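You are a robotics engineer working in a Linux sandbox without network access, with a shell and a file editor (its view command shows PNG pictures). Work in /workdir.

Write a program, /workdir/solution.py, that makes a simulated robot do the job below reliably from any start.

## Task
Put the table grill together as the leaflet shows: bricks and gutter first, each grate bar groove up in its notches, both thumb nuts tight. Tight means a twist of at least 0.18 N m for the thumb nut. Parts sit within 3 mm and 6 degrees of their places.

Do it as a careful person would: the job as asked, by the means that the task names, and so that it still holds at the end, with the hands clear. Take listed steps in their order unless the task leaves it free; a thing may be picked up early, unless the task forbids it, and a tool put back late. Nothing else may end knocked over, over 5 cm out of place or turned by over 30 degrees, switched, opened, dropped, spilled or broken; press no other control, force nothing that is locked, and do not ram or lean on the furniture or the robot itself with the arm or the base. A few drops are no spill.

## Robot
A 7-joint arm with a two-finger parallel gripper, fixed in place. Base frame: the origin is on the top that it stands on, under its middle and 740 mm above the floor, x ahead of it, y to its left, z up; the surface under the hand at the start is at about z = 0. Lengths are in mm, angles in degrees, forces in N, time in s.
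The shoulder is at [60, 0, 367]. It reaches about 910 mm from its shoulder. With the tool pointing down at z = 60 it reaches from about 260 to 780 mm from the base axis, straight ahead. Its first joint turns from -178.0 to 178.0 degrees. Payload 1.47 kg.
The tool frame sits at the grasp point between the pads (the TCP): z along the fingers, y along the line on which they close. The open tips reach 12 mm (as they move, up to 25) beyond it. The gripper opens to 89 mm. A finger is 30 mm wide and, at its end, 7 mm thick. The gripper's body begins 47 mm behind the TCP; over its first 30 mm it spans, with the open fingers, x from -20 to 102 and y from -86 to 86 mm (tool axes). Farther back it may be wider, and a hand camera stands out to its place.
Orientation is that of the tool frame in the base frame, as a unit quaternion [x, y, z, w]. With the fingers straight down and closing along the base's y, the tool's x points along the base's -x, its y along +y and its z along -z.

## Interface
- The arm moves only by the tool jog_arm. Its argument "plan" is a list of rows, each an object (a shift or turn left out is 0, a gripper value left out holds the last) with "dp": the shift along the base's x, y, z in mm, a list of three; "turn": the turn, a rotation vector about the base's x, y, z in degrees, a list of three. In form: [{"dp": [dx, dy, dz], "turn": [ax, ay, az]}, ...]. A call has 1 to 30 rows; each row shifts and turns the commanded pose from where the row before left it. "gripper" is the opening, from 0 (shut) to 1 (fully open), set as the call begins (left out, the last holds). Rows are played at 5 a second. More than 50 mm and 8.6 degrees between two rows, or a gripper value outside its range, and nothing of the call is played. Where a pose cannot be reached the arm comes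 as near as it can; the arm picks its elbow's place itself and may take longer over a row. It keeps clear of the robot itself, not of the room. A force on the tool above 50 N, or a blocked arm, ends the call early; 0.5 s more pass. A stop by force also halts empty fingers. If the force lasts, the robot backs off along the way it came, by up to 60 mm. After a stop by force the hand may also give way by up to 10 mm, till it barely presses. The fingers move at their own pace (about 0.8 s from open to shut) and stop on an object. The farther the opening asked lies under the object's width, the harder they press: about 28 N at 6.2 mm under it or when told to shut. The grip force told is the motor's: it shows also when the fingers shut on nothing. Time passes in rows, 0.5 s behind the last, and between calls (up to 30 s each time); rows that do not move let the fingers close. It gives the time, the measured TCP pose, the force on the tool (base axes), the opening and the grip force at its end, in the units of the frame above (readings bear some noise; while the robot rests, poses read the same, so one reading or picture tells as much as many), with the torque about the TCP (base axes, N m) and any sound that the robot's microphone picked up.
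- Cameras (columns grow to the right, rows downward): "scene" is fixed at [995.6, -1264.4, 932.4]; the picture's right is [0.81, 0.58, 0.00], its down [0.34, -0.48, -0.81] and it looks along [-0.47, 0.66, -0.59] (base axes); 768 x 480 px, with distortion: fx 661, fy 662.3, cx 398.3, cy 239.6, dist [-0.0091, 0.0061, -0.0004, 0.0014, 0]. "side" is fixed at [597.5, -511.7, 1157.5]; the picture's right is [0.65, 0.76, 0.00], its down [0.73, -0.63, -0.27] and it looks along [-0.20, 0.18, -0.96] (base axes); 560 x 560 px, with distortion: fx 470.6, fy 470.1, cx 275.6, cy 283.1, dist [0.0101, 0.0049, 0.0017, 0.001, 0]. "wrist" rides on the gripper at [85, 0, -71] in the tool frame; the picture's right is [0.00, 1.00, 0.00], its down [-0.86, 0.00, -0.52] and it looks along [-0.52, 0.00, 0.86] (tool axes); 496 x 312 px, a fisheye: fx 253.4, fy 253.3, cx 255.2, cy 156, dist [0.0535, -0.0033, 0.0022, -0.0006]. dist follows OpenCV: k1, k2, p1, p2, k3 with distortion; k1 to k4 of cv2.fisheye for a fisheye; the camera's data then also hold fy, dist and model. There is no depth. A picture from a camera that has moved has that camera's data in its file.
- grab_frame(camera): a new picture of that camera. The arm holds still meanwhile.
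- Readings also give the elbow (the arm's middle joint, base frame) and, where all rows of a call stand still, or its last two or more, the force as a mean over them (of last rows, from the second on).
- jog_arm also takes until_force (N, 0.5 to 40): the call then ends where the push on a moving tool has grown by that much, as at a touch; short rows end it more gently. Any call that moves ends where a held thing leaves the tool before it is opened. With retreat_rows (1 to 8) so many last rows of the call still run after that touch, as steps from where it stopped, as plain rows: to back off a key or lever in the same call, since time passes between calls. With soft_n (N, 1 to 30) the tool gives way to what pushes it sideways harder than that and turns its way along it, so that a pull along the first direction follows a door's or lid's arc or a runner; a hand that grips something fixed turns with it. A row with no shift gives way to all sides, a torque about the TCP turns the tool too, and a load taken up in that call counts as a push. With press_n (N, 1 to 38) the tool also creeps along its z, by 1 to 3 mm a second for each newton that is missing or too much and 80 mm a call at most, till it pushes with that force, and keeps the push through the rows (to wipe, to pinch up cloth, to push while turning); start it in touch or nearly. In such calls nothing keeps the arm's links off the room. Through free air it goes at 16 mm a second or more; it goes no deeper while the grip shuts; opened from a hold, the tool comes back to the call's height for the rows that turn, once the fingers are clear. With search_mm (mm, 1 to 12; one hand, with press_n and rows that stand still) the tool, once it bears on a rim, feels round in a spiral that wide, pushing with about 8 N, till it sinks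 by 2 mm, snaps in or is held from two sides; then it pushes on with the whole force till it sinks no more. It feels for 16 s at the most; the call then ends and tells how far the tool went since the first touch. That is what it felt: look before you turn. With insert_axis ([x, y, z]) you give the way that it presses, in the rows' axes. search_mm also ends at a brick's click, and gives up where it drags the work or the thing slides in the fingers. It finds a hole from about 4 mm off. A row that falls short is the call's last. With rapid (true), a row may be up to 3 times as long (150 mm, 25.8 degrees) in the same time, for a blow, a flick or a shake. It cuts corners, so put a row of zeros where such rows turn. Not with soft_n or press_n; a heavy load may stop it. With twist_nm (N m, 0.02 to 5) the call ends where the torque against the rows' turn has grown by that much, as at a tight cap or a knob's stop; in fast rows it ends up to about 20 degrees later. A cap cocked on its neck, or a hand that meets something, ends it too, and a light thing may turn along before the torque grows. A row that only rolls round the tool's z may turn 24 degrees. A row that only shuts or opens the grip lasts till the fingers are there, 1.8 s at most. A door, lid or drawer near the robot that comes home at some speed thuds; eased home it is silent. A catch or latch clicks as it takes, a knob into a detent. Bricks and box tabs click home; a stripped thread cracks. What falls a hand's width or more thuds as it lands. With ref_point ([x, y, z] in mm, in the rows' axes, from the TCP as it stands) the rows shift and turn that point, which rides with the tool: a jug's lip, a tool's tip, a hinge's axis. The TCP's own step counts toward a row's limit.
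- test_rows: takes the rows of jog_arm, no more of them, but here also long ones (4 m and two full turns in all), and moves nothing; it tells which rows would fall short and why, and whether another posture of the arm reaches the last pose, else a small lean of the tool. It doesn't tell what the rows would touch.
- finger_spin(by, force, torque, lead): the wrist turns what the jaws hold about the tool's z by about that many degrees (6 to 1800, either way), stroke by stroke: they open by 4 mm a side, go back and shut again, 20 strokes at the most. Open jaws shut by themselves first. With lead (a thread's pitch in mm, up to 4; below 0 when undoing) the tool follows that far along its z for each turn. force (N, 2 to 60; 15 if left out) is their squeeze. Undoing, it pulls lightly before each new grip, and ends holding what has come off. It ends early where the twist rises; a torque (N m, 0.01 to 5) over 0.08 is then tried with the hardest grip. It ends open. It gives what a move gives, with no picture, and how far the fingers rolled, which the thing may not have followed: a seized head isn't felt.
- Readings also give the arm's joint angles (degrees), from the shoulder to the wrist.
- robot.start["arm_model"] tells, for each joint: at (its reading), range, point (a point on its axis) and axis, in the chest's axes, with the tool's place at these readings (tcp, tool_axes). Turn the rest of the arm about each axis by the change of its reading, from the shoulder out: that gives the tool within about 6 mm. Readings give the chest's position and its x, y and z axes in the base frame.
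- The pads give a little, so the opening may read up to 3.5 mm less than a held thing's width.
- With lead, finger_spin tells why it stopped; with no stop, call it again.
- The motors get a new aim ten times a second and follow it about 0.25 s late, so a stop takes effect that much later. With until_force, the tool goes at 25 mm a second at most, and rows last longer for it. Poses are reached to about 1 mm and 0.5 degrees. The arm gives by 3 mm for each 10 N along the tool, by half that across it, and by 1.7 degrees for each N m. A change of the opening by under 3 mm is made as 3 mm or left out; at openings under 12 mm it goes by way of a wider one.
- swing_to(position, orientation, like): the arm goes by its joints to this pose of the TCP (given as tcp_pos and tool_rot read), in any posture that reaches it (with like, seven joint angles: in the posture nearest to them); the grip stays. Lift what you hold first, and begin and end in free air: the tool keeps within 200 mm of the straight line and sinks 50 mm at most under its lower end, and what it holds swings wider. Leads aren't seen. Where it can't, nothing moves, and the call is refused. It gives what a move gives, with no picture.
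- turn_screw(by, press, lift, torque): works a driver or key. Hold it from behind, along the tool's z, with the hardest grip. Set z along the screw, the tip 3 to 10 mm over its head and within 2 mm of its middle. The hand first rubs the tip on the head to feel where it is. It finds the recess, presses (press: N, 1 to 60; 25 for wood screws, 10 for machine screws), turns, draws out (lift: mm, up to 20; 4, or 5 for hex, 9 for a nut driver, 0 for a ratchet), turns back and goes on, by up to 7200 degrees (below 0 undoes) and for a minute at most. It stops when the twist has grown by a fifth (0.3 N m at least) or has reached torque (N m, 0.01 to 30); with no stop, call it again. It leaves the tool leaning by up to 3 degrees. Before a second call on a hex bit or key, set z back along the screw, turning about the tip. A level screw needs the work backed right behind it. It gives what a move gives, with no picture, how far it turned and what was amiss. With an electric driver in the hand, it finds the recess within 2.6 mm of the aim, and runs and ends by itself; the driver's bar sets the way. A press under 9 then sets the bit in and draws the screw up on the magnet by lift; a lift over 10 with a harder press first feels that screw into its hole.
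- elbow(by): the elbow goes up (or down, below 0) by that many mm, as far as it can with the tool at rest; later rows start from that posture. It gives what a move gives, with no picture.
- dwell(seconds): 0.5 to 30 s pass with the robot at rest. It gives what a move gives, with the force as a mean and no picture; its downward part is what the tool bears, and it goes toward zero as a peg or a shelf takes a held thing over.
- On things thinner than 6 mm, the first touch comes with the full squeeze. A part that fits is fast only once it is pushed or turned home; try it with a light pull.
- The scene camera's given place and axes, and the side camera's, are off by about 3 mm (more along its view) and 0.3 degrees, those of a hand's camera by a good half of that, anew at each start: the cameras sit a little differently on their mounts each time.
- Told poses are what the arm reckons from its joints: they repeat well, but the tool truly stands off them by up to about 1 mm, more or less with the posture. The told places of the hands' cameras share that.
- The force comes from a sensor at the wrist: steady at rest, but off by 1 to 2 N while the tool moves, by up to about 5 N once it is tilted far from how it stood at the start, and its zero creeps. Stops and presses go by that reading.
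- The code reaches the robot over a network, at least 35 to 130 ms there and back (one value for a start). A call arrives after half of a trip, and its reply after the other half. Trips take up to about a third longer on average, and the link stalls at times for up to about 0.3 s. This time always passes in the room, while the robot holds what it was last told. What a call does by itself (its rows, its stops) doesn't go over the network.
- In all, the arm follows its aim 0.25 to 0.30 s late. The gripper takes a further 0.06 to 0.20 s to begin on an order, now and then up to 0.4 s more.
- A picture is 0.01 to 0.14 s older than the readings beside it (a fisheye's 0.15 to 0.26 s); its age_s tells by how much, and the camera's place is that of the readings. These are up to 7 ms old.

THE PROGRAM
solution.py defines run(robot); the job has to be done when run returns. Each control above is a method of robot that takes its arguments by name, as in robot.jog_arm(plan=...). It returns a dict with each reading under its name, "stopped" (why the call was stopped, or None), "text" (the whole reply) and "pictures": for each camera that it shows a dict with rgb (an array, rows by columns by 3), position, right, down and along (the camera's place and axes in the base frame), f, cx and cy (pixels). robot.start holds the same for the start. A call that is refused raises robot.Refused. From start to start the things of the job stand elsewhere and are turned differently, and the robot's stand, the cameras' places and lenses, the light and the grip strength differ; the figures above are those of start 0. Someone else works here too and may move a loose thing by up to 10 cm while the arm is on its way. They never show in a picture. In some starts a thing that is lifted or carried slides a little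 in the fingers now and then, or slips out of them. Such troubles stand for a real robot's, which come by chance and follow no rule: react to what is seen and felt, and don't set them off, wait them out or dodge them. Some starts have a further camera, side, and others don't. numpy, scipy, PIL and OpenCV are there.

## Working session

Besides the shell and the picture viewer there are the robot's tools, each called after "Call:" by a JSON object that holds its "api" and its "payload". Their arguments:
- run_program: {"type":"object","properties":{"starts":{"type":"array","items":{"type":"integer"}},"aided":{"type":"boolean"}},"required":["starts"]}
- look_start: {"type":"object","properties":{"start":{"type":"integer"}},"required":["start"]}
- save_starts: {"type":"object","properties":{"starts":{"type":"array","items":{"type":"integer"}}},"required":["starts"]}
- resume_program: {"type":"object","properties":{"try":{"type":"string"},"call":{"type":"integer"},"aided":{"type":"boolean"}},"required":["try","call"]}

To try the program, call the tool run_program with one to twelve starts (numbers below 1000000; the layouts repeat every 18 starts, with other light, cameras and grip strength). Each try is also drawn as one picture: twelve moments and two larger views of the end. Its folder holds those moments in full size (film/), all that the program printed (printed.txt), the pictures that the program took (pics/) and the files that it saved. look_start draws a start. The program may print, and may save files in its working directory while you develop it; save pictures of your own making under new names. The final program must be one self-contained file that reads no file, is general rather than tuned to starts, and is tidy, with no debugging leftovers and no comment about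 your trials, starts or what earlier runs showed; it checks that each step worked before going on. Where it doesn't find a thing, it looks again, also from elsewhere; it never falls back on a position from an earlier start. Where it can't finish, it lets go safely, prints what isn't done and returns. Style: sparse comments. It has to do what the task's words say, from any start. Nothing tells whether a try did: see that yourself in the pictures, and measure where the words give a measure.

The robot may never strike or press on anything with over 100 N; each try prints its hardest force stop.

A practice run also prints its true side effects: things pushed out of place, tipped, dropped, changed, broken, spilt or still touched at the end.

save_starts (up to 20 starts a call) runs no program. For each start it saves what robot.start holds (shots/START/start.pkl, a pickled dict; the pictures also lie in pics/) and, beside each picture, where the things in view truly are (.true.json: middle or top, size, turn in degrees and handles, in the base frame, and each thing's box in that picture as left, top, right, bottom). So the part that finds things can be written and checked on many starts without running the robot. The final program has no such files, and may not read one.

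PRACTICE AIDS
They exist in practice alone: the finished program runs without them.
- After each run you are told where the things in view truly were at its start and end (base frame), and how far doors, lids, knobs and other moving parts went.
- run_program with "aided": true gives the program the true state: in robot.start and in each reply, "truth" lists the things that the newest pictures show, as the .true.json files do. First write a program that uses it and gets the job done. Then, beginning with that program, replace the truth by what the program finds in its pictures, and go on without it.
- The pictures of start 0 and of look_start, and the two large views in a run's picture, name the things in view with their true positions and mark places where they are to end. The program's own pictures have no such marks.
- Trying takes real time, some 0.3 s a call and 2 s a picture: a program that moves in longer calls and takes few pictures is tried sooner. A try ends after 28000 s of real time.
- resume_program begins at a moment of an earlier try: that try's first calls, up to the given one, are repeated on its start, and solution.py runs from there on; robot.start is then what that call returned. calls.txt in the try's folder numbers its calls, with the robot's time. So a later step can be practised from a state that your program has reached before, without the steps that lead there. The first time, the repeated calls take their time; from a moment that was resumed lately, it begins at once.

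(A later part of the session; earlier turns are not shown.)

```bash
cd /workdir; cat src/e_job.py
```

```text
CARRY_HEIGHT = 155
HEADROOM = 305  # how far to the left of the firebox the raised wrist is clear of the fireplace
ATTEMPTS = 15
FIRST_LOOKS = ((290, -330, 0), (420, -120, 0), (250, -520, -90))
# Camera places (x and y from the firebox, yaw, pitch), what tends to lie there, and how much doubt that allows.
LOOKOUTS = (
    ((260, -90, 0, 20), (BRICK, NUT), 0),
    ((260, 190, 0, 20), (NUT, HANDLE, BRICK), 0),
    ((175, 290, 0, 10), (RAIL, GUTTER, SHIELD, HANDLE), 0),
    ((80, 390, 90, 10), (RAIL, GUTTER, SHIELD, HANDLE), 0),
    ((80, -320, -90, 20), (BAR,), 0.27),
)
FURTHER_LOOKOUTS = ((260, 290, 0, 20), (130, 350, 90, 10), (150, 230, 0, 10), (170, 0, 0, 10), (260, -120, 0, 20),
                    (170, -300, -90, 20), (0, -340, -90, 20))
# Places in the firebox's frame where a fallen part can be laid down: before it, and for a rail across its rim.
BENCH = [frame(x, y, 0, yaw) for x in range(-200, 206, 25) for y in (-170, -205, -240) for yaw in range(0, 360, 30)]
RIM = [frame(side * 44, 31, 100, yaw - side * 31) for side in (-1, 1) for yaw in (0, 180)]
# Where to try a part that catches: a spiral, drawn out along the fingers' pads, with small turns.
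NUDGES = [frame(*0.36 * k ** 0.55 * np.array([1.3 * np.cos(2.4 * k), 0.75 * np.sin(2.4 * k)]),
                yaw=min(0.04 * k, 0.45) * np.sin(1.7 * k)) for k in range(2, 52)]
SAG = 4.5  # how far a part may slide down in the fingers
TWIST = 0.26  # N m, with a margin over the 0.18 that count as tight


class Workplace:
    """What is known of the things on the table, and the looks that tell it."""

    def __init__(self, robot):
        self.arm = Arm(robot)
        self.correction = np.eye(4)
        self.box = None
        self.area = None
        self.parts, self.racks, self.misses = [], [], []

    def things(self, *but, box=None):
        """The known (shape, pose) on the table."""
        box = self.box if box is None else box
        parts = [(part.kind.shape, part.pose if part.seat is None else box @ part.seat)
                 for part in self.parts if part not in but]
        return [(FIREBOX, box), *parts, (ROBOT_FOOT, np.eye(4))]

    def loose(self, kind):
        return [part for part in self.parts if part.kind is kind and part.seat is None]

    def vacant(self, kind):
        return [seat for seat in kind.seats if not any(part.seat is seat for part in self.parts)]

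    def missing(self, kind):
        return len(kind.seats) - sum(part.kind is kind for part in self.parts)

    def miss(self, part, means):
        """Notes that the part has not been moved by this pose of the tool or this shift."""
        self.misses.append((part.kind.middle(part.pose), means))
        return False

    def missed(self, kind, pose):
        """How often the hand has failed to move a part from this pose."""
        return sum(norm(middle - kind.middle(pose)) < 4 for middle, _ in self.misses)

    def clearance(self, shape, pose, part, limit=5):
        """How near a shape comes to things other than the part, up to the limit."""
        near = [thing for thing in self.things(part) + self.racks if norm(thing[1][:2, 3] - pose[:2, 3]) < 350]
        return min([gap(shape, pose, *thing, limit) for thing in near], default=limit)

    def insets(self, pose, corners):
        """How far these corners lie within each side of the area of the job's things."""
        points = apply(pose, corners)[:, :2]
        return np.r_[points.min(0) - self.area[:, 0], self.area[:, 1] - points.max(0)]

    def strays(self, part, pose):
        """Whether the part would leave that area by moving to this pose, or get farther out."""
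        now, then = (self.insets(each, part.kind.shape.corners) for each in (part.pose, pose))
        return (then < np.minimum(now - 1, -15)).any()

    def overhang(self, tool, opening):
        """The cost of reaching out beyond the job's things, where furniture may stand."""
        points = apply(tool, hand(opening).skin[::8])[:, :2]
        return max(0, (self.area[:, 0] - 50 - points).max(), (points - self.area[:, 1] - (150, 40)).max()) / 5

    def aloft(self, tool, rise=0.0):
        """The tool's pose, raised: clear of the robot's foot, and with the wrist leaning in from the table's end."""
        x, y, z = tool[:3, 3]
        _, aside, up = apply(tool, WRIST) - (x, y, z)
        allowed = np.arcsin(np.clip((self.box[1, 3] + HEADROOM - y) / np.hypot(aside, up), -0.5, 1))
        lean = frame(roll=max(0, np.degrees(np.arctan2(aside, up) - allowed)))
        return rigid((max(x, 305) if abs(y) < 190 else x, y, z + rise), (lean @ tool)[:3, :3])

    def look(self, pose=None):
        if pose is not None:
            self.arm.swing(pose)
        self.arm.wait()
        return View(self.arm.picture(), self.arm.pose, self.arm.width, self.correction)

    def viewpoint(self, camera, target):
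        """A pose of the tool that has the camera in this place and the target in the picture, if there is one."""
        for turn in sorted(range(-150, 181, 30), key=abs):
            yaw = heading(self.arm.aim) + turn
            ahead, _, up = apply(frame(yaw=-yaw), target - camera)
            pitch = 20 + np.degrees(np.arctan2(ahead, -up))
            tool = downward(*camera, yaw, pitch) @ inv(frame(*CAMERA_PLACE))
            if (-5 < pitch < 45 and norm(tool[:2, 3]) > 290 and np.allclose(self.aloft(tool), tool)
                    and self.overhang(tool, 12) < 2 and self.arm.posture(tool) is not None):
                return tool
        return None

    def look_around(self, kind, pose):
        """Views from up to three sides of a part that may lie about here."""
        middle, views = kind.middle(pose), []
        height = max(300, apply(pose, kind.shape.corners)[:, 2].max() + 150)
        self.arm.grip(12)
        for across in (-115, 115, 0, -190, 190, -55, 55, -250, 250):
            cameras = (apply(frame(*middle[:2], height, heading(pose)), (along, across, 0)) for along in (0, -90, 90))
            tools = (self.viewpoint(camera, middle) for camera in cameras)
            if len(views) < 3 and (tool := next((tool for tool in tools if tool is not None), None)) is not None:
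                with contextlib.suppress(Barred):
                    views.append(self.look(tool))
        return views

    def find_firebox(self):
        for swing, (x, y, yaw) in itertools.product((30, 180), FIRST_LOOKS):
            view = self.look(downward(x, y, 250, yaw))
            for _, pose in search(view, FIREBOX, (100, 76, 35), dark, 0.25, frame(x, y, 0, 90), 120, swing)[:1]:
                turned = [downward(*(pose[:2, 3] + 35 * np.array(corner)), 250, yaw)
                          for corner, yaw in (((1, -1), 90), ((1, 1), -90), ((1, 0), 180))]
                views = [view] + [self.look(tool) for tool in turned]
                correction, self.box = calibrate(views, FIREBOX, pose)
                if all(refine([each], FIREBOX, self.box, (1, 1, 0, 0, 0, 0.5))[1] > 0.5 for each in views):
                    self.correction = correction
                    self.arm.keep_out = FIREPLACE + self.box[:3, 3:]
                    return
        raise Trouble("the firebox was not found")

    def fit_firebox(self, view, guess, spread):
        return refine([view], FIREBOX_TOP, guess, (spread, spread, 0, 0, 0, spread / 2), self.things(box=guess)[1:])

    def refind_firebox(self, part):
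        """Looks at the whole firebox, with the part in hand, in case that it has been moved."""
        for ahead in (0, 70, -50):
            view = self.look(downward(*self.box[:2, 3], 270, heading(self.arm.aim)) @ frame(ahead))
            part.pose = view.tool @ part.held
            guesses = [guess for reach, swing in ((20, 8), (110, 25))
                       for _, guess in search(view, FIREBOX_TOP, (100, 76), dark, 0, self.box, reach, swing)[:1]]
            fits = [self.fit_firebox(view, guess, 4) for guess in (self.box, *guesses)]
            pose, share = max(fits, key=lambda fit: fit[1])
            if share > 0.5:
                self.box = pose if norm(difference(self.box, pose)) > 2 else self.box
                return
        raise Trouble("the firebox is not where it was")

    def detect(self, view, kind, guess, reach, swing, things, allowance=0.0):
        """The level poses about the guess, clear of the things, where the view shows a part of the kind; best first."""
        swing, least = 0 if kind is NUT else swing, kind.merit - allowance
        solids, candidates, found = things + self.racks * (kind.rest == 0), [], []
        for score, pose in search(view, kind.shape, kind.levels, kind.colour, least - 1, guess, reach, swing):
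            if any(gap(kind.shape, pose, *thing) < -3 for thing in solids):
                continue
            pose, share = fit(view, kind, pose, things)
            if score + share > least and share > 0.5 - allowance and self.missed(kind, pose) < 3:
                candidates.append((score + share, pose))
        for _, pose in sorted(candidates, key=lambda candidate: -candidate[0]):
            if all(gap(kind.shape, pose, *thing) > -1 for thing in things + [(kind.shape, other) for other in found]):
                found.append(pose)
        return found

    def survey(self, *kinds):
        """Looks for the missing parts of these kinds: where they tend to lie, there again from aside, elsewhere."""
        aside = [(np.add(place, (-40, -30, 0, 0)), likely, max(doubt, 0.15)) for place, likely, doubt in LOOKOUTS]
        further = [(place, LEAFLET_ORDER, 0) for place in FURTHER_LOOKOUTS]
        for (x, y, yaw, pitch), likely, allowance in (*LOOKOUTS, *aside, *further):
            wanted = [kind for kind in likely if kind in kinds and self.missing(kind)]
            camera = downward(*(self.box[:2, 3] + (x, y)), 305, yaw, pitch)
            tool = camera @ inv(frame(*CAMERA_PLACE))
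            if not wanted or self.arm.posture(tool) is None:
                continue
            view = self.look(tool)
            for kind in wanted:
                guess = frame(*apply(camera, (-150, 0, 250))[:2], kind.rest, 90 * (kind is BAR))
                swing = 90 if kind in (BRICK, HANDLE) or likely is LEAFLET_ORDER else 30
                found = self.detect(view, kind, guess, 230, swing, self.things(), allowance)
                self.parts += [Part(kind, pose) for pose in found[:self.missing(kind)]]

    def review(self, views, fallen):
        """Finds those other parts on the table again that the views don't show where they were."""
        for part in self.parts:
            if part is not fallen and part.seat is None and part.kind.rest == 0:
                things = self.things(part, fallen)
                clarity = contrast(views, part.kind.shape, part.pose, things, 0.6)
                if clarity is not None and clarity < 0.45:
                    found = (self.detect(view, part.kind, part.pose, 120, 90, things) for view in views)
                    part.pose = next(itertools.chain.from_iterable(found), part.pose)

    def sight(self, part):
        """Looks for a fallen part about its pose. False if it isn't seen."""
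        views = self.look_around(part.kind, part.pose)
        if len(views) < 2:
            return False
        self.review(views, part)
        sighting = NutSighting if part.kind is NUT else Sighting
        pose = sighting(views, part.kind, part.pose, self.things(part) + self.racks).result()
        if pose is not None:
            part.pose = part.kind.grounded(pose)
        return pose is not None

    def locate(self, part):
        """Finds a fallen part, searching ever farther around. False if it isn't found."""
        kind, last = part.kind, part.pose
        around = [shift(length, bearing) @ last for length in (130, 260) for bearing in range(0, 360, 60)]
        for guess in [last] + [pose for pose in around if self.insets(pose, CORNERS).min() > -28]:
            part.pose = guess
            if self.sight(part) and (norm(kind.middle(part.pose)[:2] - kind.middle(guess)[:2]) < 25
                                     and abs(part.pose[:3, 0] @ guess[:3, 0]) > 0.9 or self.sight(part)):
                return True
        return False

    def prepare(self):
        self.find_firebox()
        self.survey(*LEAFLET_ORDER)
        for rack, kinds in ((RAIL_RACK, (RAIL, SHIELD)), (BAR_RACK, (BAR,))):
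            if poses := [part.pose for part in self.parts if part.kind in kinds]:
                self.racks.append((rack, frame(*np.mean(poses, 0)[:2, 3], 0, heading(poses[0]))))
        points = np.vstack([apply(pose, shape.skin) for shape, pose in self.things()[:-1]])
        self.area = np.c_[points.min(0), points.max(0)][:2]


@dataclass
class Plan:
    """How to move a part: by which grip, from which of its equal poses, and to which pose in the firebox's frame."""

    grip: Grip
    take: np.ndarray
    goal: np.ndarray


class Planner(Workplace):
    """Chooses grips and poses that keep the hand clear of things."""

    def above(self, tool, kind, pose):
        """The tool's pose for carrying a part over this pose."""
        heights = apply(pose, kind.shape.corners)[:, 2]
        return self.aloft(tool, max(CARRY_HEIGHT - heights.min(), heights.max() + 75 - tool[2, 3]))

    def vantage(self, tool, kind, pose):
        """The tool's pose, moved on until the camera stands beyond the near end of the part."""
        beyond = apply(inv(tool) @ pose, kind.shape.corners)[:, 0].max() + 5 - CAMERA_PLACE[0]
        further = tool @ frame(max(beyond, 0))
        return tool if self.arm.posture(further) is None else further

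    def posture_above(self, tool, kind, pose):
        """The arm's posture above this pose of the tool; None unless both are in reach with the wrist clear."""
        joints = self.arm.posture(tool)
        if joints is None or any(distance(apply(inv(at), self.arm.spine(joints)), shape.bounds).min() < 65
                                 for shape, at in self.things()):
            return None
        return self.arm.posture(self.above(tool, kind, pose))

    def room(self, tool, opening, part, margin=-np.inf):
        """The cost of having the hand here, by how near it comes to things; infinite if nearer than the margin."""
        if tilt(tool) < 113 or hand(opening).bottom(tool) < 0.3:
            return np.inf
        least = self.clearance(hand(opening), tool, part)
        return np.inf if least < margin else 5 - least + 4 * max(0, 1.5 - least) + self.overhang(tool, opening)

    def blindness(self, tool):
        """The cost of placing with the camera turned away from the firebox's middle."""
        return norm(apply(inv(self.box) @ tool, CAMERA_PLACE)[:2] * (1, 0.5)) / 100

    def brink(self, tool, grip, kind):
        """The cost of standing a tall part where it could topple off the table, most likely along the pads."""
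        reach = max(np.ptp(apply(tool @ grip.held, kind.shape.corners)[:, 2]) - 90, 0)
        return max(0, -self.insets(frame(*tool[:3, 3], heading(tool)), CORNERS * (reach, 0.6 * reach, 0)).min()) / 5
< truncated lines 273-444 >
...im[2, 3] + 6)
        arm.move_to_height(arm.aim[2, 3] + 50, step=10)
        arm.move(high)

    def is_still_there(self, part):
        """Looks at the part from close by. After a grasp has failed here, a doubtful look is passed."""
        kind, view, things = part.kind, self.look(), self.things(part)
        pose, share = refine([view], kind.shape, part.pose, (0.3, 0.3, 0, 0, 0, 0.2), things, credit=20)
        if kind is BAR and hollowness([view], kind, pose, things) < 0.4:
            return False
        return share > 0.4 and norm(difference(part.pose, pose)) < 3 or self.missed(kind, part.pose) > 0

    def line_up(self, part, grip):
        """Centres the fingers on a fallen part by a look from close by."""
        part.pose, _ = refine([self.look()], part.kind.shape, part.pose, (0, 2.5, 0, 0, 0, 1), self.things(part),
                              inv(grip.held))
        return self.arm.move(part.pose @ grip.pose @ frame(z=-30), step=3, until_force=5)

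    def pick(self, part, grip):
        """Takes the part and lifts it to carrying height. False if the fingers didn't get it."""
        arm, tool, fallen = self.arm, part.pose @ grip.pose, grip.lie is not None
        high, near = self.above(tool, part.kind, part.pose), tool @ frame(z=-30) if fallen else raised(tool, 30)
        taken = (arm.move(near, step=5, until_force=8)
                 and (self.line_up(part, grip) if fallen else self.is_still_there(part))
                 and (arm.move(tool := part.pose @ grip.pose, step=3, until_force=5)
                      or fallen and norm(difference(arm.pose, tool)[:3]) < 3))
        if taken:
            arm.grip(0)
            taken = abs(arm.width - grip.width) < (min(7, grip.width / 2) if fallen else 2)
        if taken:
            arm.holding = arm.width
            part.held = frame(*apply(inv(arm.pose), tool[:3, 3]) * (1, 0, 1)) @ grip.held
            if fallen:
                taken = all(arm.move(pose, step=5, until_force=9) for pose in (raised(tool, 40), high))
            else:
                taken = arm.move(raised(tool, 24), step=8)
            if not taken:
                arm.move(tool, step=3, until_force=9)
        if not taken:
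            self.miss(part, tool)
            arm.grip(grip.opening)
            if arm.aim[2, 3] < near[2, 3]:
                arm.move(near, step=5)
        arm.move(high)
        return taken

    def touch_down(self, level):
        """Lowers the tool toward this level until it bears. Returns how far above it that is."""
        self.arm.move_to_height(level - 2, step=0.8, until_force=1.5)
        return self.arm.pose[2, 3] - level

    def lower(self, goal, entry, slack):
        """Feels the held part down to the goal, trying around where it catches. False if it stays caught."""
        arm, level = self.arm, goal[2, 3]
        arm.move(raised(goal, entry + 20))
        arm.move(raised(goal, entry + SAG + 3), step=2.5, until_force=2)
        centre, nudges, lowest = arm.aim, iter(NUDGES), np.inf
        while (height := self.touch_down(level)) > slack:
            arm.move_to_height(level + height + 3)
            if height < lowest - 2.5:
                centre, nudges, lowest = arm.aim, iter(NUDGES), height
                continue
            nudge = next(nudges, None)
            pivot = frame(*centre[:3, 3], heading(centre))
            aside = centre if nudge is None else pivot @ nudge @ inv(pivot) @ centre
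            arm.move(raised(aside, arm.aim[2, 3] - centre[2, 3]), step=1, until_force=3)
            if nudge is None:
                return self.touch_down(level) < slack + SAG
        return True

    def rise(self, part):
        """Lifts the hand straight out and up to carrying height."""
        arm, tool = self.arm, self.arm.aim
        high = self.above(tool, part.kind, tool @ part.held)
        if high[2, 3] > tool[2, 3] + 10:
            arm.move_to_height(min(high[2, 3], tool[2, 3] + part.kind.entry + 20), step=10)
            arm.move(high)

    def let_go(self, part, opening):
        self.arm.grip(opening)
        self.rise(part)

    def put_down(self, part, grip, pose):
        """Leaves the held part in this pose on the table or in its rack. False if it would topple there."""
        arm, tool = self.arm, pose @ inv(part.held)
        arm.swing(self.above(tool, part.kind, pose))
        self.lower(tool, 15, 10)
        arm.move_to_height(tool[2, 3] - 4, step=0.8, until_force=3)
        if abs(pose[2, 0]) > 0.9 > abs(part.pose[2, 0]) and arm.width < arm.holding - 1:  # it sits askew in the fingers
            return False
        part.pose = pose
        self.let_go(part, grip.release if grip.lie is None else grip.opening)
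        return True

    @contextlib.contextmanager
    def putting_back(self, part, grip):
        """Returns the part to where it was if it is still held at the end."""
        home = part.pose
        try:
            yield
        finally:
            if self.arm.holding:
                self.rise(part)
                self.put_down(part, grip, home)

    def hover(self, part, plan):
        part.pose = plan.take
        self.arm.grip(plan.grip.opening)
        self.arm.swing(self.above(plan.take @ plan.grip.pose, part.kind, plan.take))

    def transfer(self, part, plan):
        """Moves a fallen part to its goal on the table. False if it stays where it was."""
        self.hover(part, plan)
        with self.putting_back(part, plan.grip):
            return self.pick(part, plan.grip) and self.put_down(part, plan.grip, self.box @ plan.goal)

    def find_in_hand(self, view, part):
        """Corrects where the part sits in the fingers, if it is of a kind that shows this."""
        part.pose = view.tool @ part.held
        if part.kind.play:
            part.pose, _ = refine([view], part.kind.shape, part.pose, part.kind.play, axes=inv(part.held))
            part.held = inv(view.tool) @ part.pose

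    def insert(self, part, goal):
        """Sets the held part into its seat. False if it doesn't go in."""
        kind = part.kind
        view = self.look(self.above(self.box @ goal @ inv(part.held), kind, self.box @ goal))
        self.find_in_hand(view, part)
        box, share = self.fit_firebox(view, self.box, 0.5)
        if share < 0.55 or norm(difference(self.box, box)) > 1.5:
            self.refind_firebox(part)
            box = self.box
            self.arm.swing(self.above(box @ goal @ inv(part.held), kind, box @ goal))
        tool = box @ goal @ inv(part.held)
        entered = self.lower(tool, kind.entry, kind.slack)
        if kind is NUT and self.arm.pose[2, 3] < tool[2, 3] + 2.5:
            raise UpsideDown("a thumb nut sank past its thread")
        return entered

    def tighten(self):
        """Spins the held nut down its thread until the twist tells that it is tight."""
        arm, lowest, turned = self.arm, self.arm.pose[2, 3] - 6, 0
        arm.holding = None
        while turned < 4000:
            reply = arm.robot.finger_spin(by=900, torque=TWIST, lead=1)
            arm.read(reply)
            arm.aim, turned = arm.pose, turned + max(reply["fingers rolled"], 300)
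            if "rose to the torque" in arm.stopped and turned > 1400:
                return
            arm.move_to_height(max(arm.pose[2, 3], lowest))
        raise Trouble("a thumb nut did not get tight")

    def withdraw(self):
        """Sets down whatever is still held and raises the hand clear."""
        arm = self.arm
        with contextlib.suppress(Trouble, arm.robot.Refused):
            if arm.holding:
                arm.move_to_height(0, step=3, until_force=3)
                arm.grip(arm.width + 10)
        with contextlib.suppress(arm.robot.Refused):
            arm.move_to_height(max(arm.aim[2, 3], 250), step=15)

    def is_seated(self, part, goal):
        """Looks from where the hand has risen to, and if need be from nearer the firebox's middle."""
        kind, target = part.kind, self.box @ goal
        tool = self.vantage(self.arm.aim, kind, target)
        for share_of_way in (0, 0.3):
            view = self.look(frame(*share_of_way * (self.box[:2, 3] - apply(tool, CAMERA_PLACE)[:2])) @ tool)
            part.pose, share = refine([view], kind.shape, target, (1, 2, 0.5, 0.2, 0.2, 1), self.things(part),
                                      credit=20)
            if share > 0.4 and norm(difference(target, part.pose)[:3]) < 4:
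                return True
        return False


class Job(Handler):
    """The leaflet's steps, and what to do when a part has fallen."""

    def carry(self, part, plan):
        """Takes the part to its seat and lets go of it there. False if it stays where it was."""
        with self.putting_back(part, plan.grip):
            if not self.pick(part, plan.grip) or not self.insert(part, plan.goal):
                return False
            if part.kind is NUT:
                self.tighten()
            self.let_go(part, plan.grip.release)
        return True

    def fill(self, seat, part, plan):
        """Takes the part to the seat and checks it there. False if it has to be looked for."""
        if not self.carry(part, plan):
            return self.missed(part.kind, part.pose) < 2
        part.insertions += 1
        if part.kind is NUT or self.is_seated(part, plan.goal):
            part.seat = seat
        return part.seat is seat

    def is_settled(self, part):
        """Whether a fallen part stands upright where it can be taken the usual way, or has kept to its seat."""
        kind, middle = part.kind, part.kind.middle(part.pose)
        if abs(part.pose[2, 0]) > 0.06 or tilt(part.pose) > (22 if kind is BAR else 9):
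            return False
        level = frame(*middle[:2], -kind.shape.bottom(np.eye(4)), heading(part.pose))
        seat = min(self.vacant(kind), key=lambda each: norm(kind.middle(self.box @ each) - middle))
        if norm(kind.middle(self.box @ seat) - middle) < 8:
            level[2, 3] = seat[2, 3]
            if part.insertions > 1:
                part.seat = seat
                return True
        elif kind.rescues or any(gap(kind.shape, level, *rack) < -1 for rack in self.racks):
            level[2, 3] = kind.rest
        if (abs(kind.middle(level)[2] - middle[2]) > (7 if kind is BAR else 4) or self.missed(kind, level) > 1
                or not self.can_take(part, level, kind.grips)):
            return False
        part.pose = level
        return True

    def fetch(self, part, seat):
        """Takes a fallen part one step nearer to standing upright in a free place. False if no grip will do."""
        kind, flat, on_end = part.kind, np.eye(4), frame(pitch=90)
        (upright, rolled), (laying, tipping) = map(kind.by_side, (kind.fetching_grips, kind.tipping_grips))
        if kind.rescues:
            if plan := self.plan_seating(part, seat, kind.rescues, 25):
                self.hover(part, plan)
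                self.fill(seat, part, plan)
                return True
            plan = self.plan_transfer(part, rolled, flat, kind.rescues)
        elif not (plan := self.plan_transfer(part, upright + laying, flat, kind.grips)):
            if not (plan := self.plan_transfer(part, tipping, on_end, laying)):
                plan = self.plan_transfer(part, rolled, flat, tipping + laying)
            elif self.transfer(part, plan):
                plan = self.plan_transfer(part, laying, flat, kind.grips)
            else:
                return True
        if plan:
            self.transfer(part, plan)
        return plan is not None

    def set_right(self, part, seat):
        """Fetches a fallen part, or moves it along if it is trapped, gives no hold or has been missed twice."""
        misses = self.missed(part.kind, part.pose)
        if misses % 3 == 2 or misses < 2 and self.headroom(part, part.pose) < -4 or not self.fetch(part, seat):
            if misses < 3 and (tug := self.plan_tug(part)):
                self.draw_out(part, *tug)
            elif shove := self.plan_shove(part):
                self.shove(part, *shove)
            elif misses < 5:
                self.miss(part, part.pose)
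            else:
                raise Trouble(f"a {part.kind.name} has fallen where it cannot be taken up")

    def venture(self, step, part, seat):
        """What the step returns; False if the part slips or the empty hand finds no way."""
        try:
            return step(part, seat)
        except Lost:
            part.pose = self.arm.pose @ part.held
        except UpsideDown:
            part.pose = part.kind.rolled(part.pose, 180)
        except Barred:
            if self.arm.holding:
                raise
        return False

    def retrieve(self, part, seat):
        """Finds a part that has fallen, and sees to it until it is seated or can be taken the usual way."""
        for _ in range(ATTEMPTS):
            if not self.locate(part):
                return self.parts.remove(part)
            if self.is_settled(part):
                return
            self.venture(self.set_right, part, seat)
            if part.seat is not None:
                return
        raise Trouble(f"a fallen {part.kind.name} could not be set right")

    def attempt(self, part, seat):
        """Goes for a loose part. False if it doesn't lie as it should."""
        kind = part.kind
        if kind.tugs and not self.is_free(part, part.pose, kind.grips):
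            if self.missed(kind, part.pose) < 3 and (tug := self.plan_tug(part)):
                self.draw_out(part, *tug)
                return True
            if self.headroom(part, part.pose) < 0:
                return self.miss(part, part.pose)
        plan = self.plan_seating(part, seat, kind.grips)
        if plan is None:
            return self.miss(part, part.pose)
        self.arm.grip(plan.grip.opening)
        view = self.look(self.vantage(self.above(plan.take @ plan.grip.pose, kind, plan.take), kind, plan.take))
        found = (self.detect(view, kind, plan.take, 20, 8, self.things(part), 0.3)
                 or self.detect(view, kind, plan.take, 120, 90, self.things(part)))
        if not found:
            return self.miss(part, part.pose)
        part.pose = found[0]
        return norm(difference(plan.take, part.pose)) > 8 or self.fill(seat, part, plan)

    def install(self, kind):
        """Puts one more part of the kind in its place."""
        seat, part = self.vacant(kind)[0], None
        for _ in range(ATTEMPTS):
            if not self.loose(kind):
                self.survey(kind)
            if not self.loose(kind):
                raise Trouble(f"no {kind.name} was found")
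            if part not in self.parts:
                part = max(self.loose(kind), key=lambda each: norm(each.pose[:2, 3]))
            if not self.venture(self.attempt, part, seat):
                self.retrieve(part, seat)
            if part.seat is not None:
                return
        raise Trouble(f"a {kind.name} could not be put in place")
```

```bash
cd /workdir; sed -n 270,448p src/e_job.py; cat src/f_run.py
```

```text
        """The cost of standing a tall part where it could topple off the table, most likely along the pads."""
        reach = max(np.ptp(apply(tool @ grip.held, kind.shape.corners)[:, 2]) - 90, 0)
        return max(0, -self.insets(frame(*tool[:3, 3], heading(tool)), CORNERS * (reach, 0.6 * reach, 0)).min()) / 5

    def takes(self, part, poses, grips):
        """The costs, grips and poses for taking the part, given the equal poses in which it lies; best first."""
        margin, options = max(1.2 - 0.7 * self.missed(part.kind, poses[0]), -1), []
        for grip, take in itertools.product(grips, poses):
            tool, usual = take @ grip.pose, grip in part.kind.grips
            cost = grip.cost + self.room(tool, grip.opening, part, -np.inf if usual else margin)
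            if not usual and cost < np.inf:
                cost += 8 * sum(norm(difference(tool, miss)) < 10 for _, miss in self.misses)
                if np.inf in (self.room(tool, grip.width, part, margin),
                              self.room(tool @ frame(z=-20), grip.opening, part, margin)):
                    continue
            options.append((cost, grip, take))
        return sorted(options, key=lambda option: option[0])

    def can_take(self, part, pose, grips):
        return any(cost < 14 and self.posture_above(take @ grip.pose, part.kind, take) is not None
                   for cost, grip, take in self.takes(part, part.kind.twins(pose), grips))

    def plan(self, part, grips, poses, goals, limit=np.inf, suits=lambda pose: True):
        """The cheapest way to bring the part to one of the goals for its grip, if any is cheaper than the limit."""
        @functools.cache
        def gives(grip):
            tools = [(self.box @ goal @ inv(grip.held), goal) for goal in goals(grip)]
            options = [(self.room(tool, grip.release, part) + self.blindness(tool) + self.brink(tool, grip, part.kind),
                        tool, goal) for tool, goal in tools]
            return sorted(options, key=lambda option: option[0])

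        def travel(start, end):
            way = (self.arm.forward(joints)[0] for joints in np.linspace(start, end, 7)[1:-1])
            return abs(end[6] - start[6]) / 200 + max(self.overhang(tool, 40) for tool in way) / 2

        best = None
        for cost, grip, take in self.takes(part, poses, grips):
            if cost >= limit or (start := self.posture_above(take @ grip.pose, part.kind, take)) is None:
                continue
            cost += travel(self.arm.joints, start)
            for more, tool, goal in gives(grip):
                if cost + more >= limit or (end := self.posture_above(tool, part.kind, self.box @ goal)) is None:
                    continue
                more += travel(start, end)
                if cost + more < limit and suits(self.box @ goal):
                    limit, best = cost + more, Plan(grip, take, goal)
        return best

    def plan_seating(self, part, seat, grips, limit=np.inf):
        return self.plan(part, grips, part.kind.twins(part.pose), lambda grip: part.kind.twins(seat), limit)

    def plan_transfer(self, part, grips, stance, later):
        """A way to rest the part on the bench, with a grip's lie in this stance, so that `later` grips can take it."""
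        @functools.cache
        def places(lie):
            resting = stance @ inv(np.frombuffer(lie).reshape(4, 4))
            goals = (spot @ raised(resting, -shape.bottom(resting)) for spot in (RIM if kind is RAIL else BENCH))
            return [goal for goal in goals if (kind is RAIL or self.insets(self.box @ goal, shape.corners).min() > -10)
                    and is_new(self.box @ goal)
                    and all(self.clearance(shape, raised(self.box @ goal, z), part, 13) > 12 for z in (13, 35, 60))]

        def is_new(pose):
            return max(distance(apply(inv(part.pose) @ pose, shape.corners), shape.bounds)) > 10

        kind, shape = part.kind, part.kind.shape
        poses = kind.twins(part.pose) if kind is NUT else [part.pose]
        poses += [kind.rolled(pose, 180) for pose in poses if kind.reversible]
        return self.plan(part, grips, poses, lambda grip: places(grip.lie.tobytes()), 30,
                         lambda pose: self.can_take(part, pose, later))

    def headroom(self, part, pose):
        """How near the part would come to things if lifted straight up from this pose."""
        lie, (length, width, height) = part.kind.topside(pose)
        top = pose @ lie @ frame(z=height)
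        points = np.vstack([apply(inv(top) @ at, shape.skin) for shape, at in self.things(part)])
        points = points[points[:, 2] > 10]
        shadows = points - np.outer(points[:, 2] / max(top[2, 2], 0.2), top[2, :3])
        outside = (np.abs(shadows[:, :2]) - (length / 2, width / 2)).max(1)
        return min(outside.min(initial=5),
                   *(self.clearance(part.kind.shape, raised(pose, rise), part) for rise in range(15, 120, 15)))

    def is_free(self, part, pose, grips):
        """Whether the part could be taken by one of these grips and lifted straight up from this pose."""
        return self.headroom(part, pose) > 4 and any(
            self.clearance(hand(grip.opening), twin @ grip.pose, part) > 1.5
            and self.posture_above(twin @ grip.pose, part.kind, twin) is not None
            for grip in grips for twin in (part.kind.twins(pose) if grip.lie is None else [pose]))

    def plan_tug(self, part):
        """The grip, the tool's pose and the shift by which a part that lies flat can be drawn free, if any."""
        kind, options = part.kind, []
        pose = kind.rolled(part.pose, 180) if kind is NUT and tilt(part.pose) > 90 else part.pose
        if kind.tugs and tilt(pose) < 1:
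            poses, tugs, grips = kind.twins(pose), kind.tugs, kind.grips
        else:
            poses, tugs, grips = [pose], kind.grips_from_above(pose, 1), kind.grips_from_above(pose, 1, 2)
        for cost, grip, take in self.takes(part, poses, tugs):
            before = take @ grip.pose @ frame(z=-35)
            if cost < np.inf and len(options) < 30 and self.posture_above(before, kind, take) is not None:
                options.append((cost + self.room(before, grip.opening, part), grip, take @ grip.pose))
        for _, grip, tool in sorted(options, key=lambda option: option[0])[:4]:
            for length, bearing in itertools.product(range(20, 141, 20), range(0, 360, 30)):
                way = [shift(each, bearing) for each in range(10, length + 11, 10)]
                if (not self.strays(part, way[-1] @ part.pose)
                        and all(self.is_free(part, step @ pose, grips) for step in way[-2:])
                        and all(self.clearance(kind.shape, step @ part.pose, part) > 2
                                and self.clearance(hand(grip.opening), step @ tool, part) > 0 for step in way)):
                    return grip, tool, way[-1]
        return None

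    def plan_shove(self, part):
        """The pose of the shut hand on top of a fallen part and the shift that gives room to grip it, if any."""
        def presses():
            shares = (0, -0.2, 0.2, -0.4, 0.4, -0.46, 0.46)
            for pitch, share, yaw in itertools.product((0, 25), shares, range(0, 360, 90)):
                touch = part.pose @ lie @ frame(share * length, 0, height)
                tool = downward(*touch[:3, 3], heading(touch) + yaw, pitch) @ frame(13 * (pitch > 0), 0, -tips(0))
                if self.room(tool, 0, part, 1) < 20 and self.posture_above(tool, kind, part.pose) is not None:
                    yield tool

        kind, shape, options = part.kind, part.kind.shape, []
        lie, (length, _, height) = kind.topside(part.pose)
        grips = kind.grips_from_above(part.pose, 90, 2)
        tightness = min(self.clearance(shape, raised(part.pose, 6), part), 0) - 1
        for bearing in range(0, 360, 30):
            way = [np.eye(4)]
            for reach in range(15, 76, 15):
                pose = shift(reach, bearing) @ part.pose
                if self.clearance(shape, raised(pose, 6), part) < tightness or self.strays(part, pose):
                    break
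                way = way + [shift(reach, bearing)]
                cost = min((self.room(pose @ grip.pose, grip.opening, part) for grip in grips), default=0)
                cost += sum(8 for _, miss in self.misses if norm(miss - way[-1]) < 15)
                options.append((min(cost, 60) + reach / 15 - 2 * min(self.headroom(part, pose), 0), way))
        ways = [way for _, way in sorted(options, key=lambda option: option[0])[:10]]
        for way, tool in itertools.product(ways, presses()):
            if all(self.room(step @ tool, 0, part, 1) < 20 for step in way):
                return tool, way[-1]
        return None


class Handler(Planner):
    """Takes parts up and puts them down."""

    def draw_out(self, part, grip, tool, change):
        """Drags a part over the table."""
        arm, before = self.arm, tool @ frame(z=-35)
        high = self.above(before, part.kind, part.pose)
        self.miss(part, tool)
        arm.grip(grip.opening)
        arm.swing(high)
        if arm.move(before, step=5, until_force=8) and arm.move(tool, step=3, until_force=5):
            arm.grip(0)
            arm.move(change @ raised(tool, 1), step=3, until_force=8)
            part.pose = frame(*(arm.pose - tool)[:2, 3]) @ part.pose
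            arm.grip(grip.opening)
        arm.move(arm.aim @ frame(z=-35))
        arm.move(high)

    def shove(self, part, tool, change):
        """Slides a part along by pressing on its top with the shut fingers, in short strokes."""
        arm, count = self.arm, round(norm(change[:3, 3]) / 10)
        high, stroke = self.above(tool, part.kind, part.pose), frame(*change[:3, 3] / count)
        self.miss(part, change)
        arm.grip(0)
        arm.swing(high)
        arm.move(raised(tool, 30), step=5, until_force=8)
        for _ in range(count):
            if self.touch_down(tool[2, 3] - 12) < 0:
                break
            arm.move_to_height(arm.aim[2, 3] - 3.5, step=1)
            if not arm.move(stroke @ arm.aim, step=2, until_force=10):
                break
            part.pose = stroke @ part.pose
            arm.move_to_height(arm.aim[2, 3] + 6)
        arm.move_to_height(arm.aim[2, 3] + 50, step=10)
        arm.move(high)

    def is_still_there(self, part):


def run(robot):
    job = Job(robot)
    try:
        job.prepare()
        for kind in LEAFLET_ORDER:
            while job.vacant(kind):
                job.install(kind)
    except (Trouble, robot.Refused) as trouble:
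        print(f"Stopped: {trouble}.")
    job.withdraw()
    undone = [f"{len(job.vacant(kind))} x {kind.name}" for kind in LEAFLET_ORDER if job.vacant(kind)]
    print("Not in place: " + ", ".join(undone) if undone else "The grill is put together.")
```

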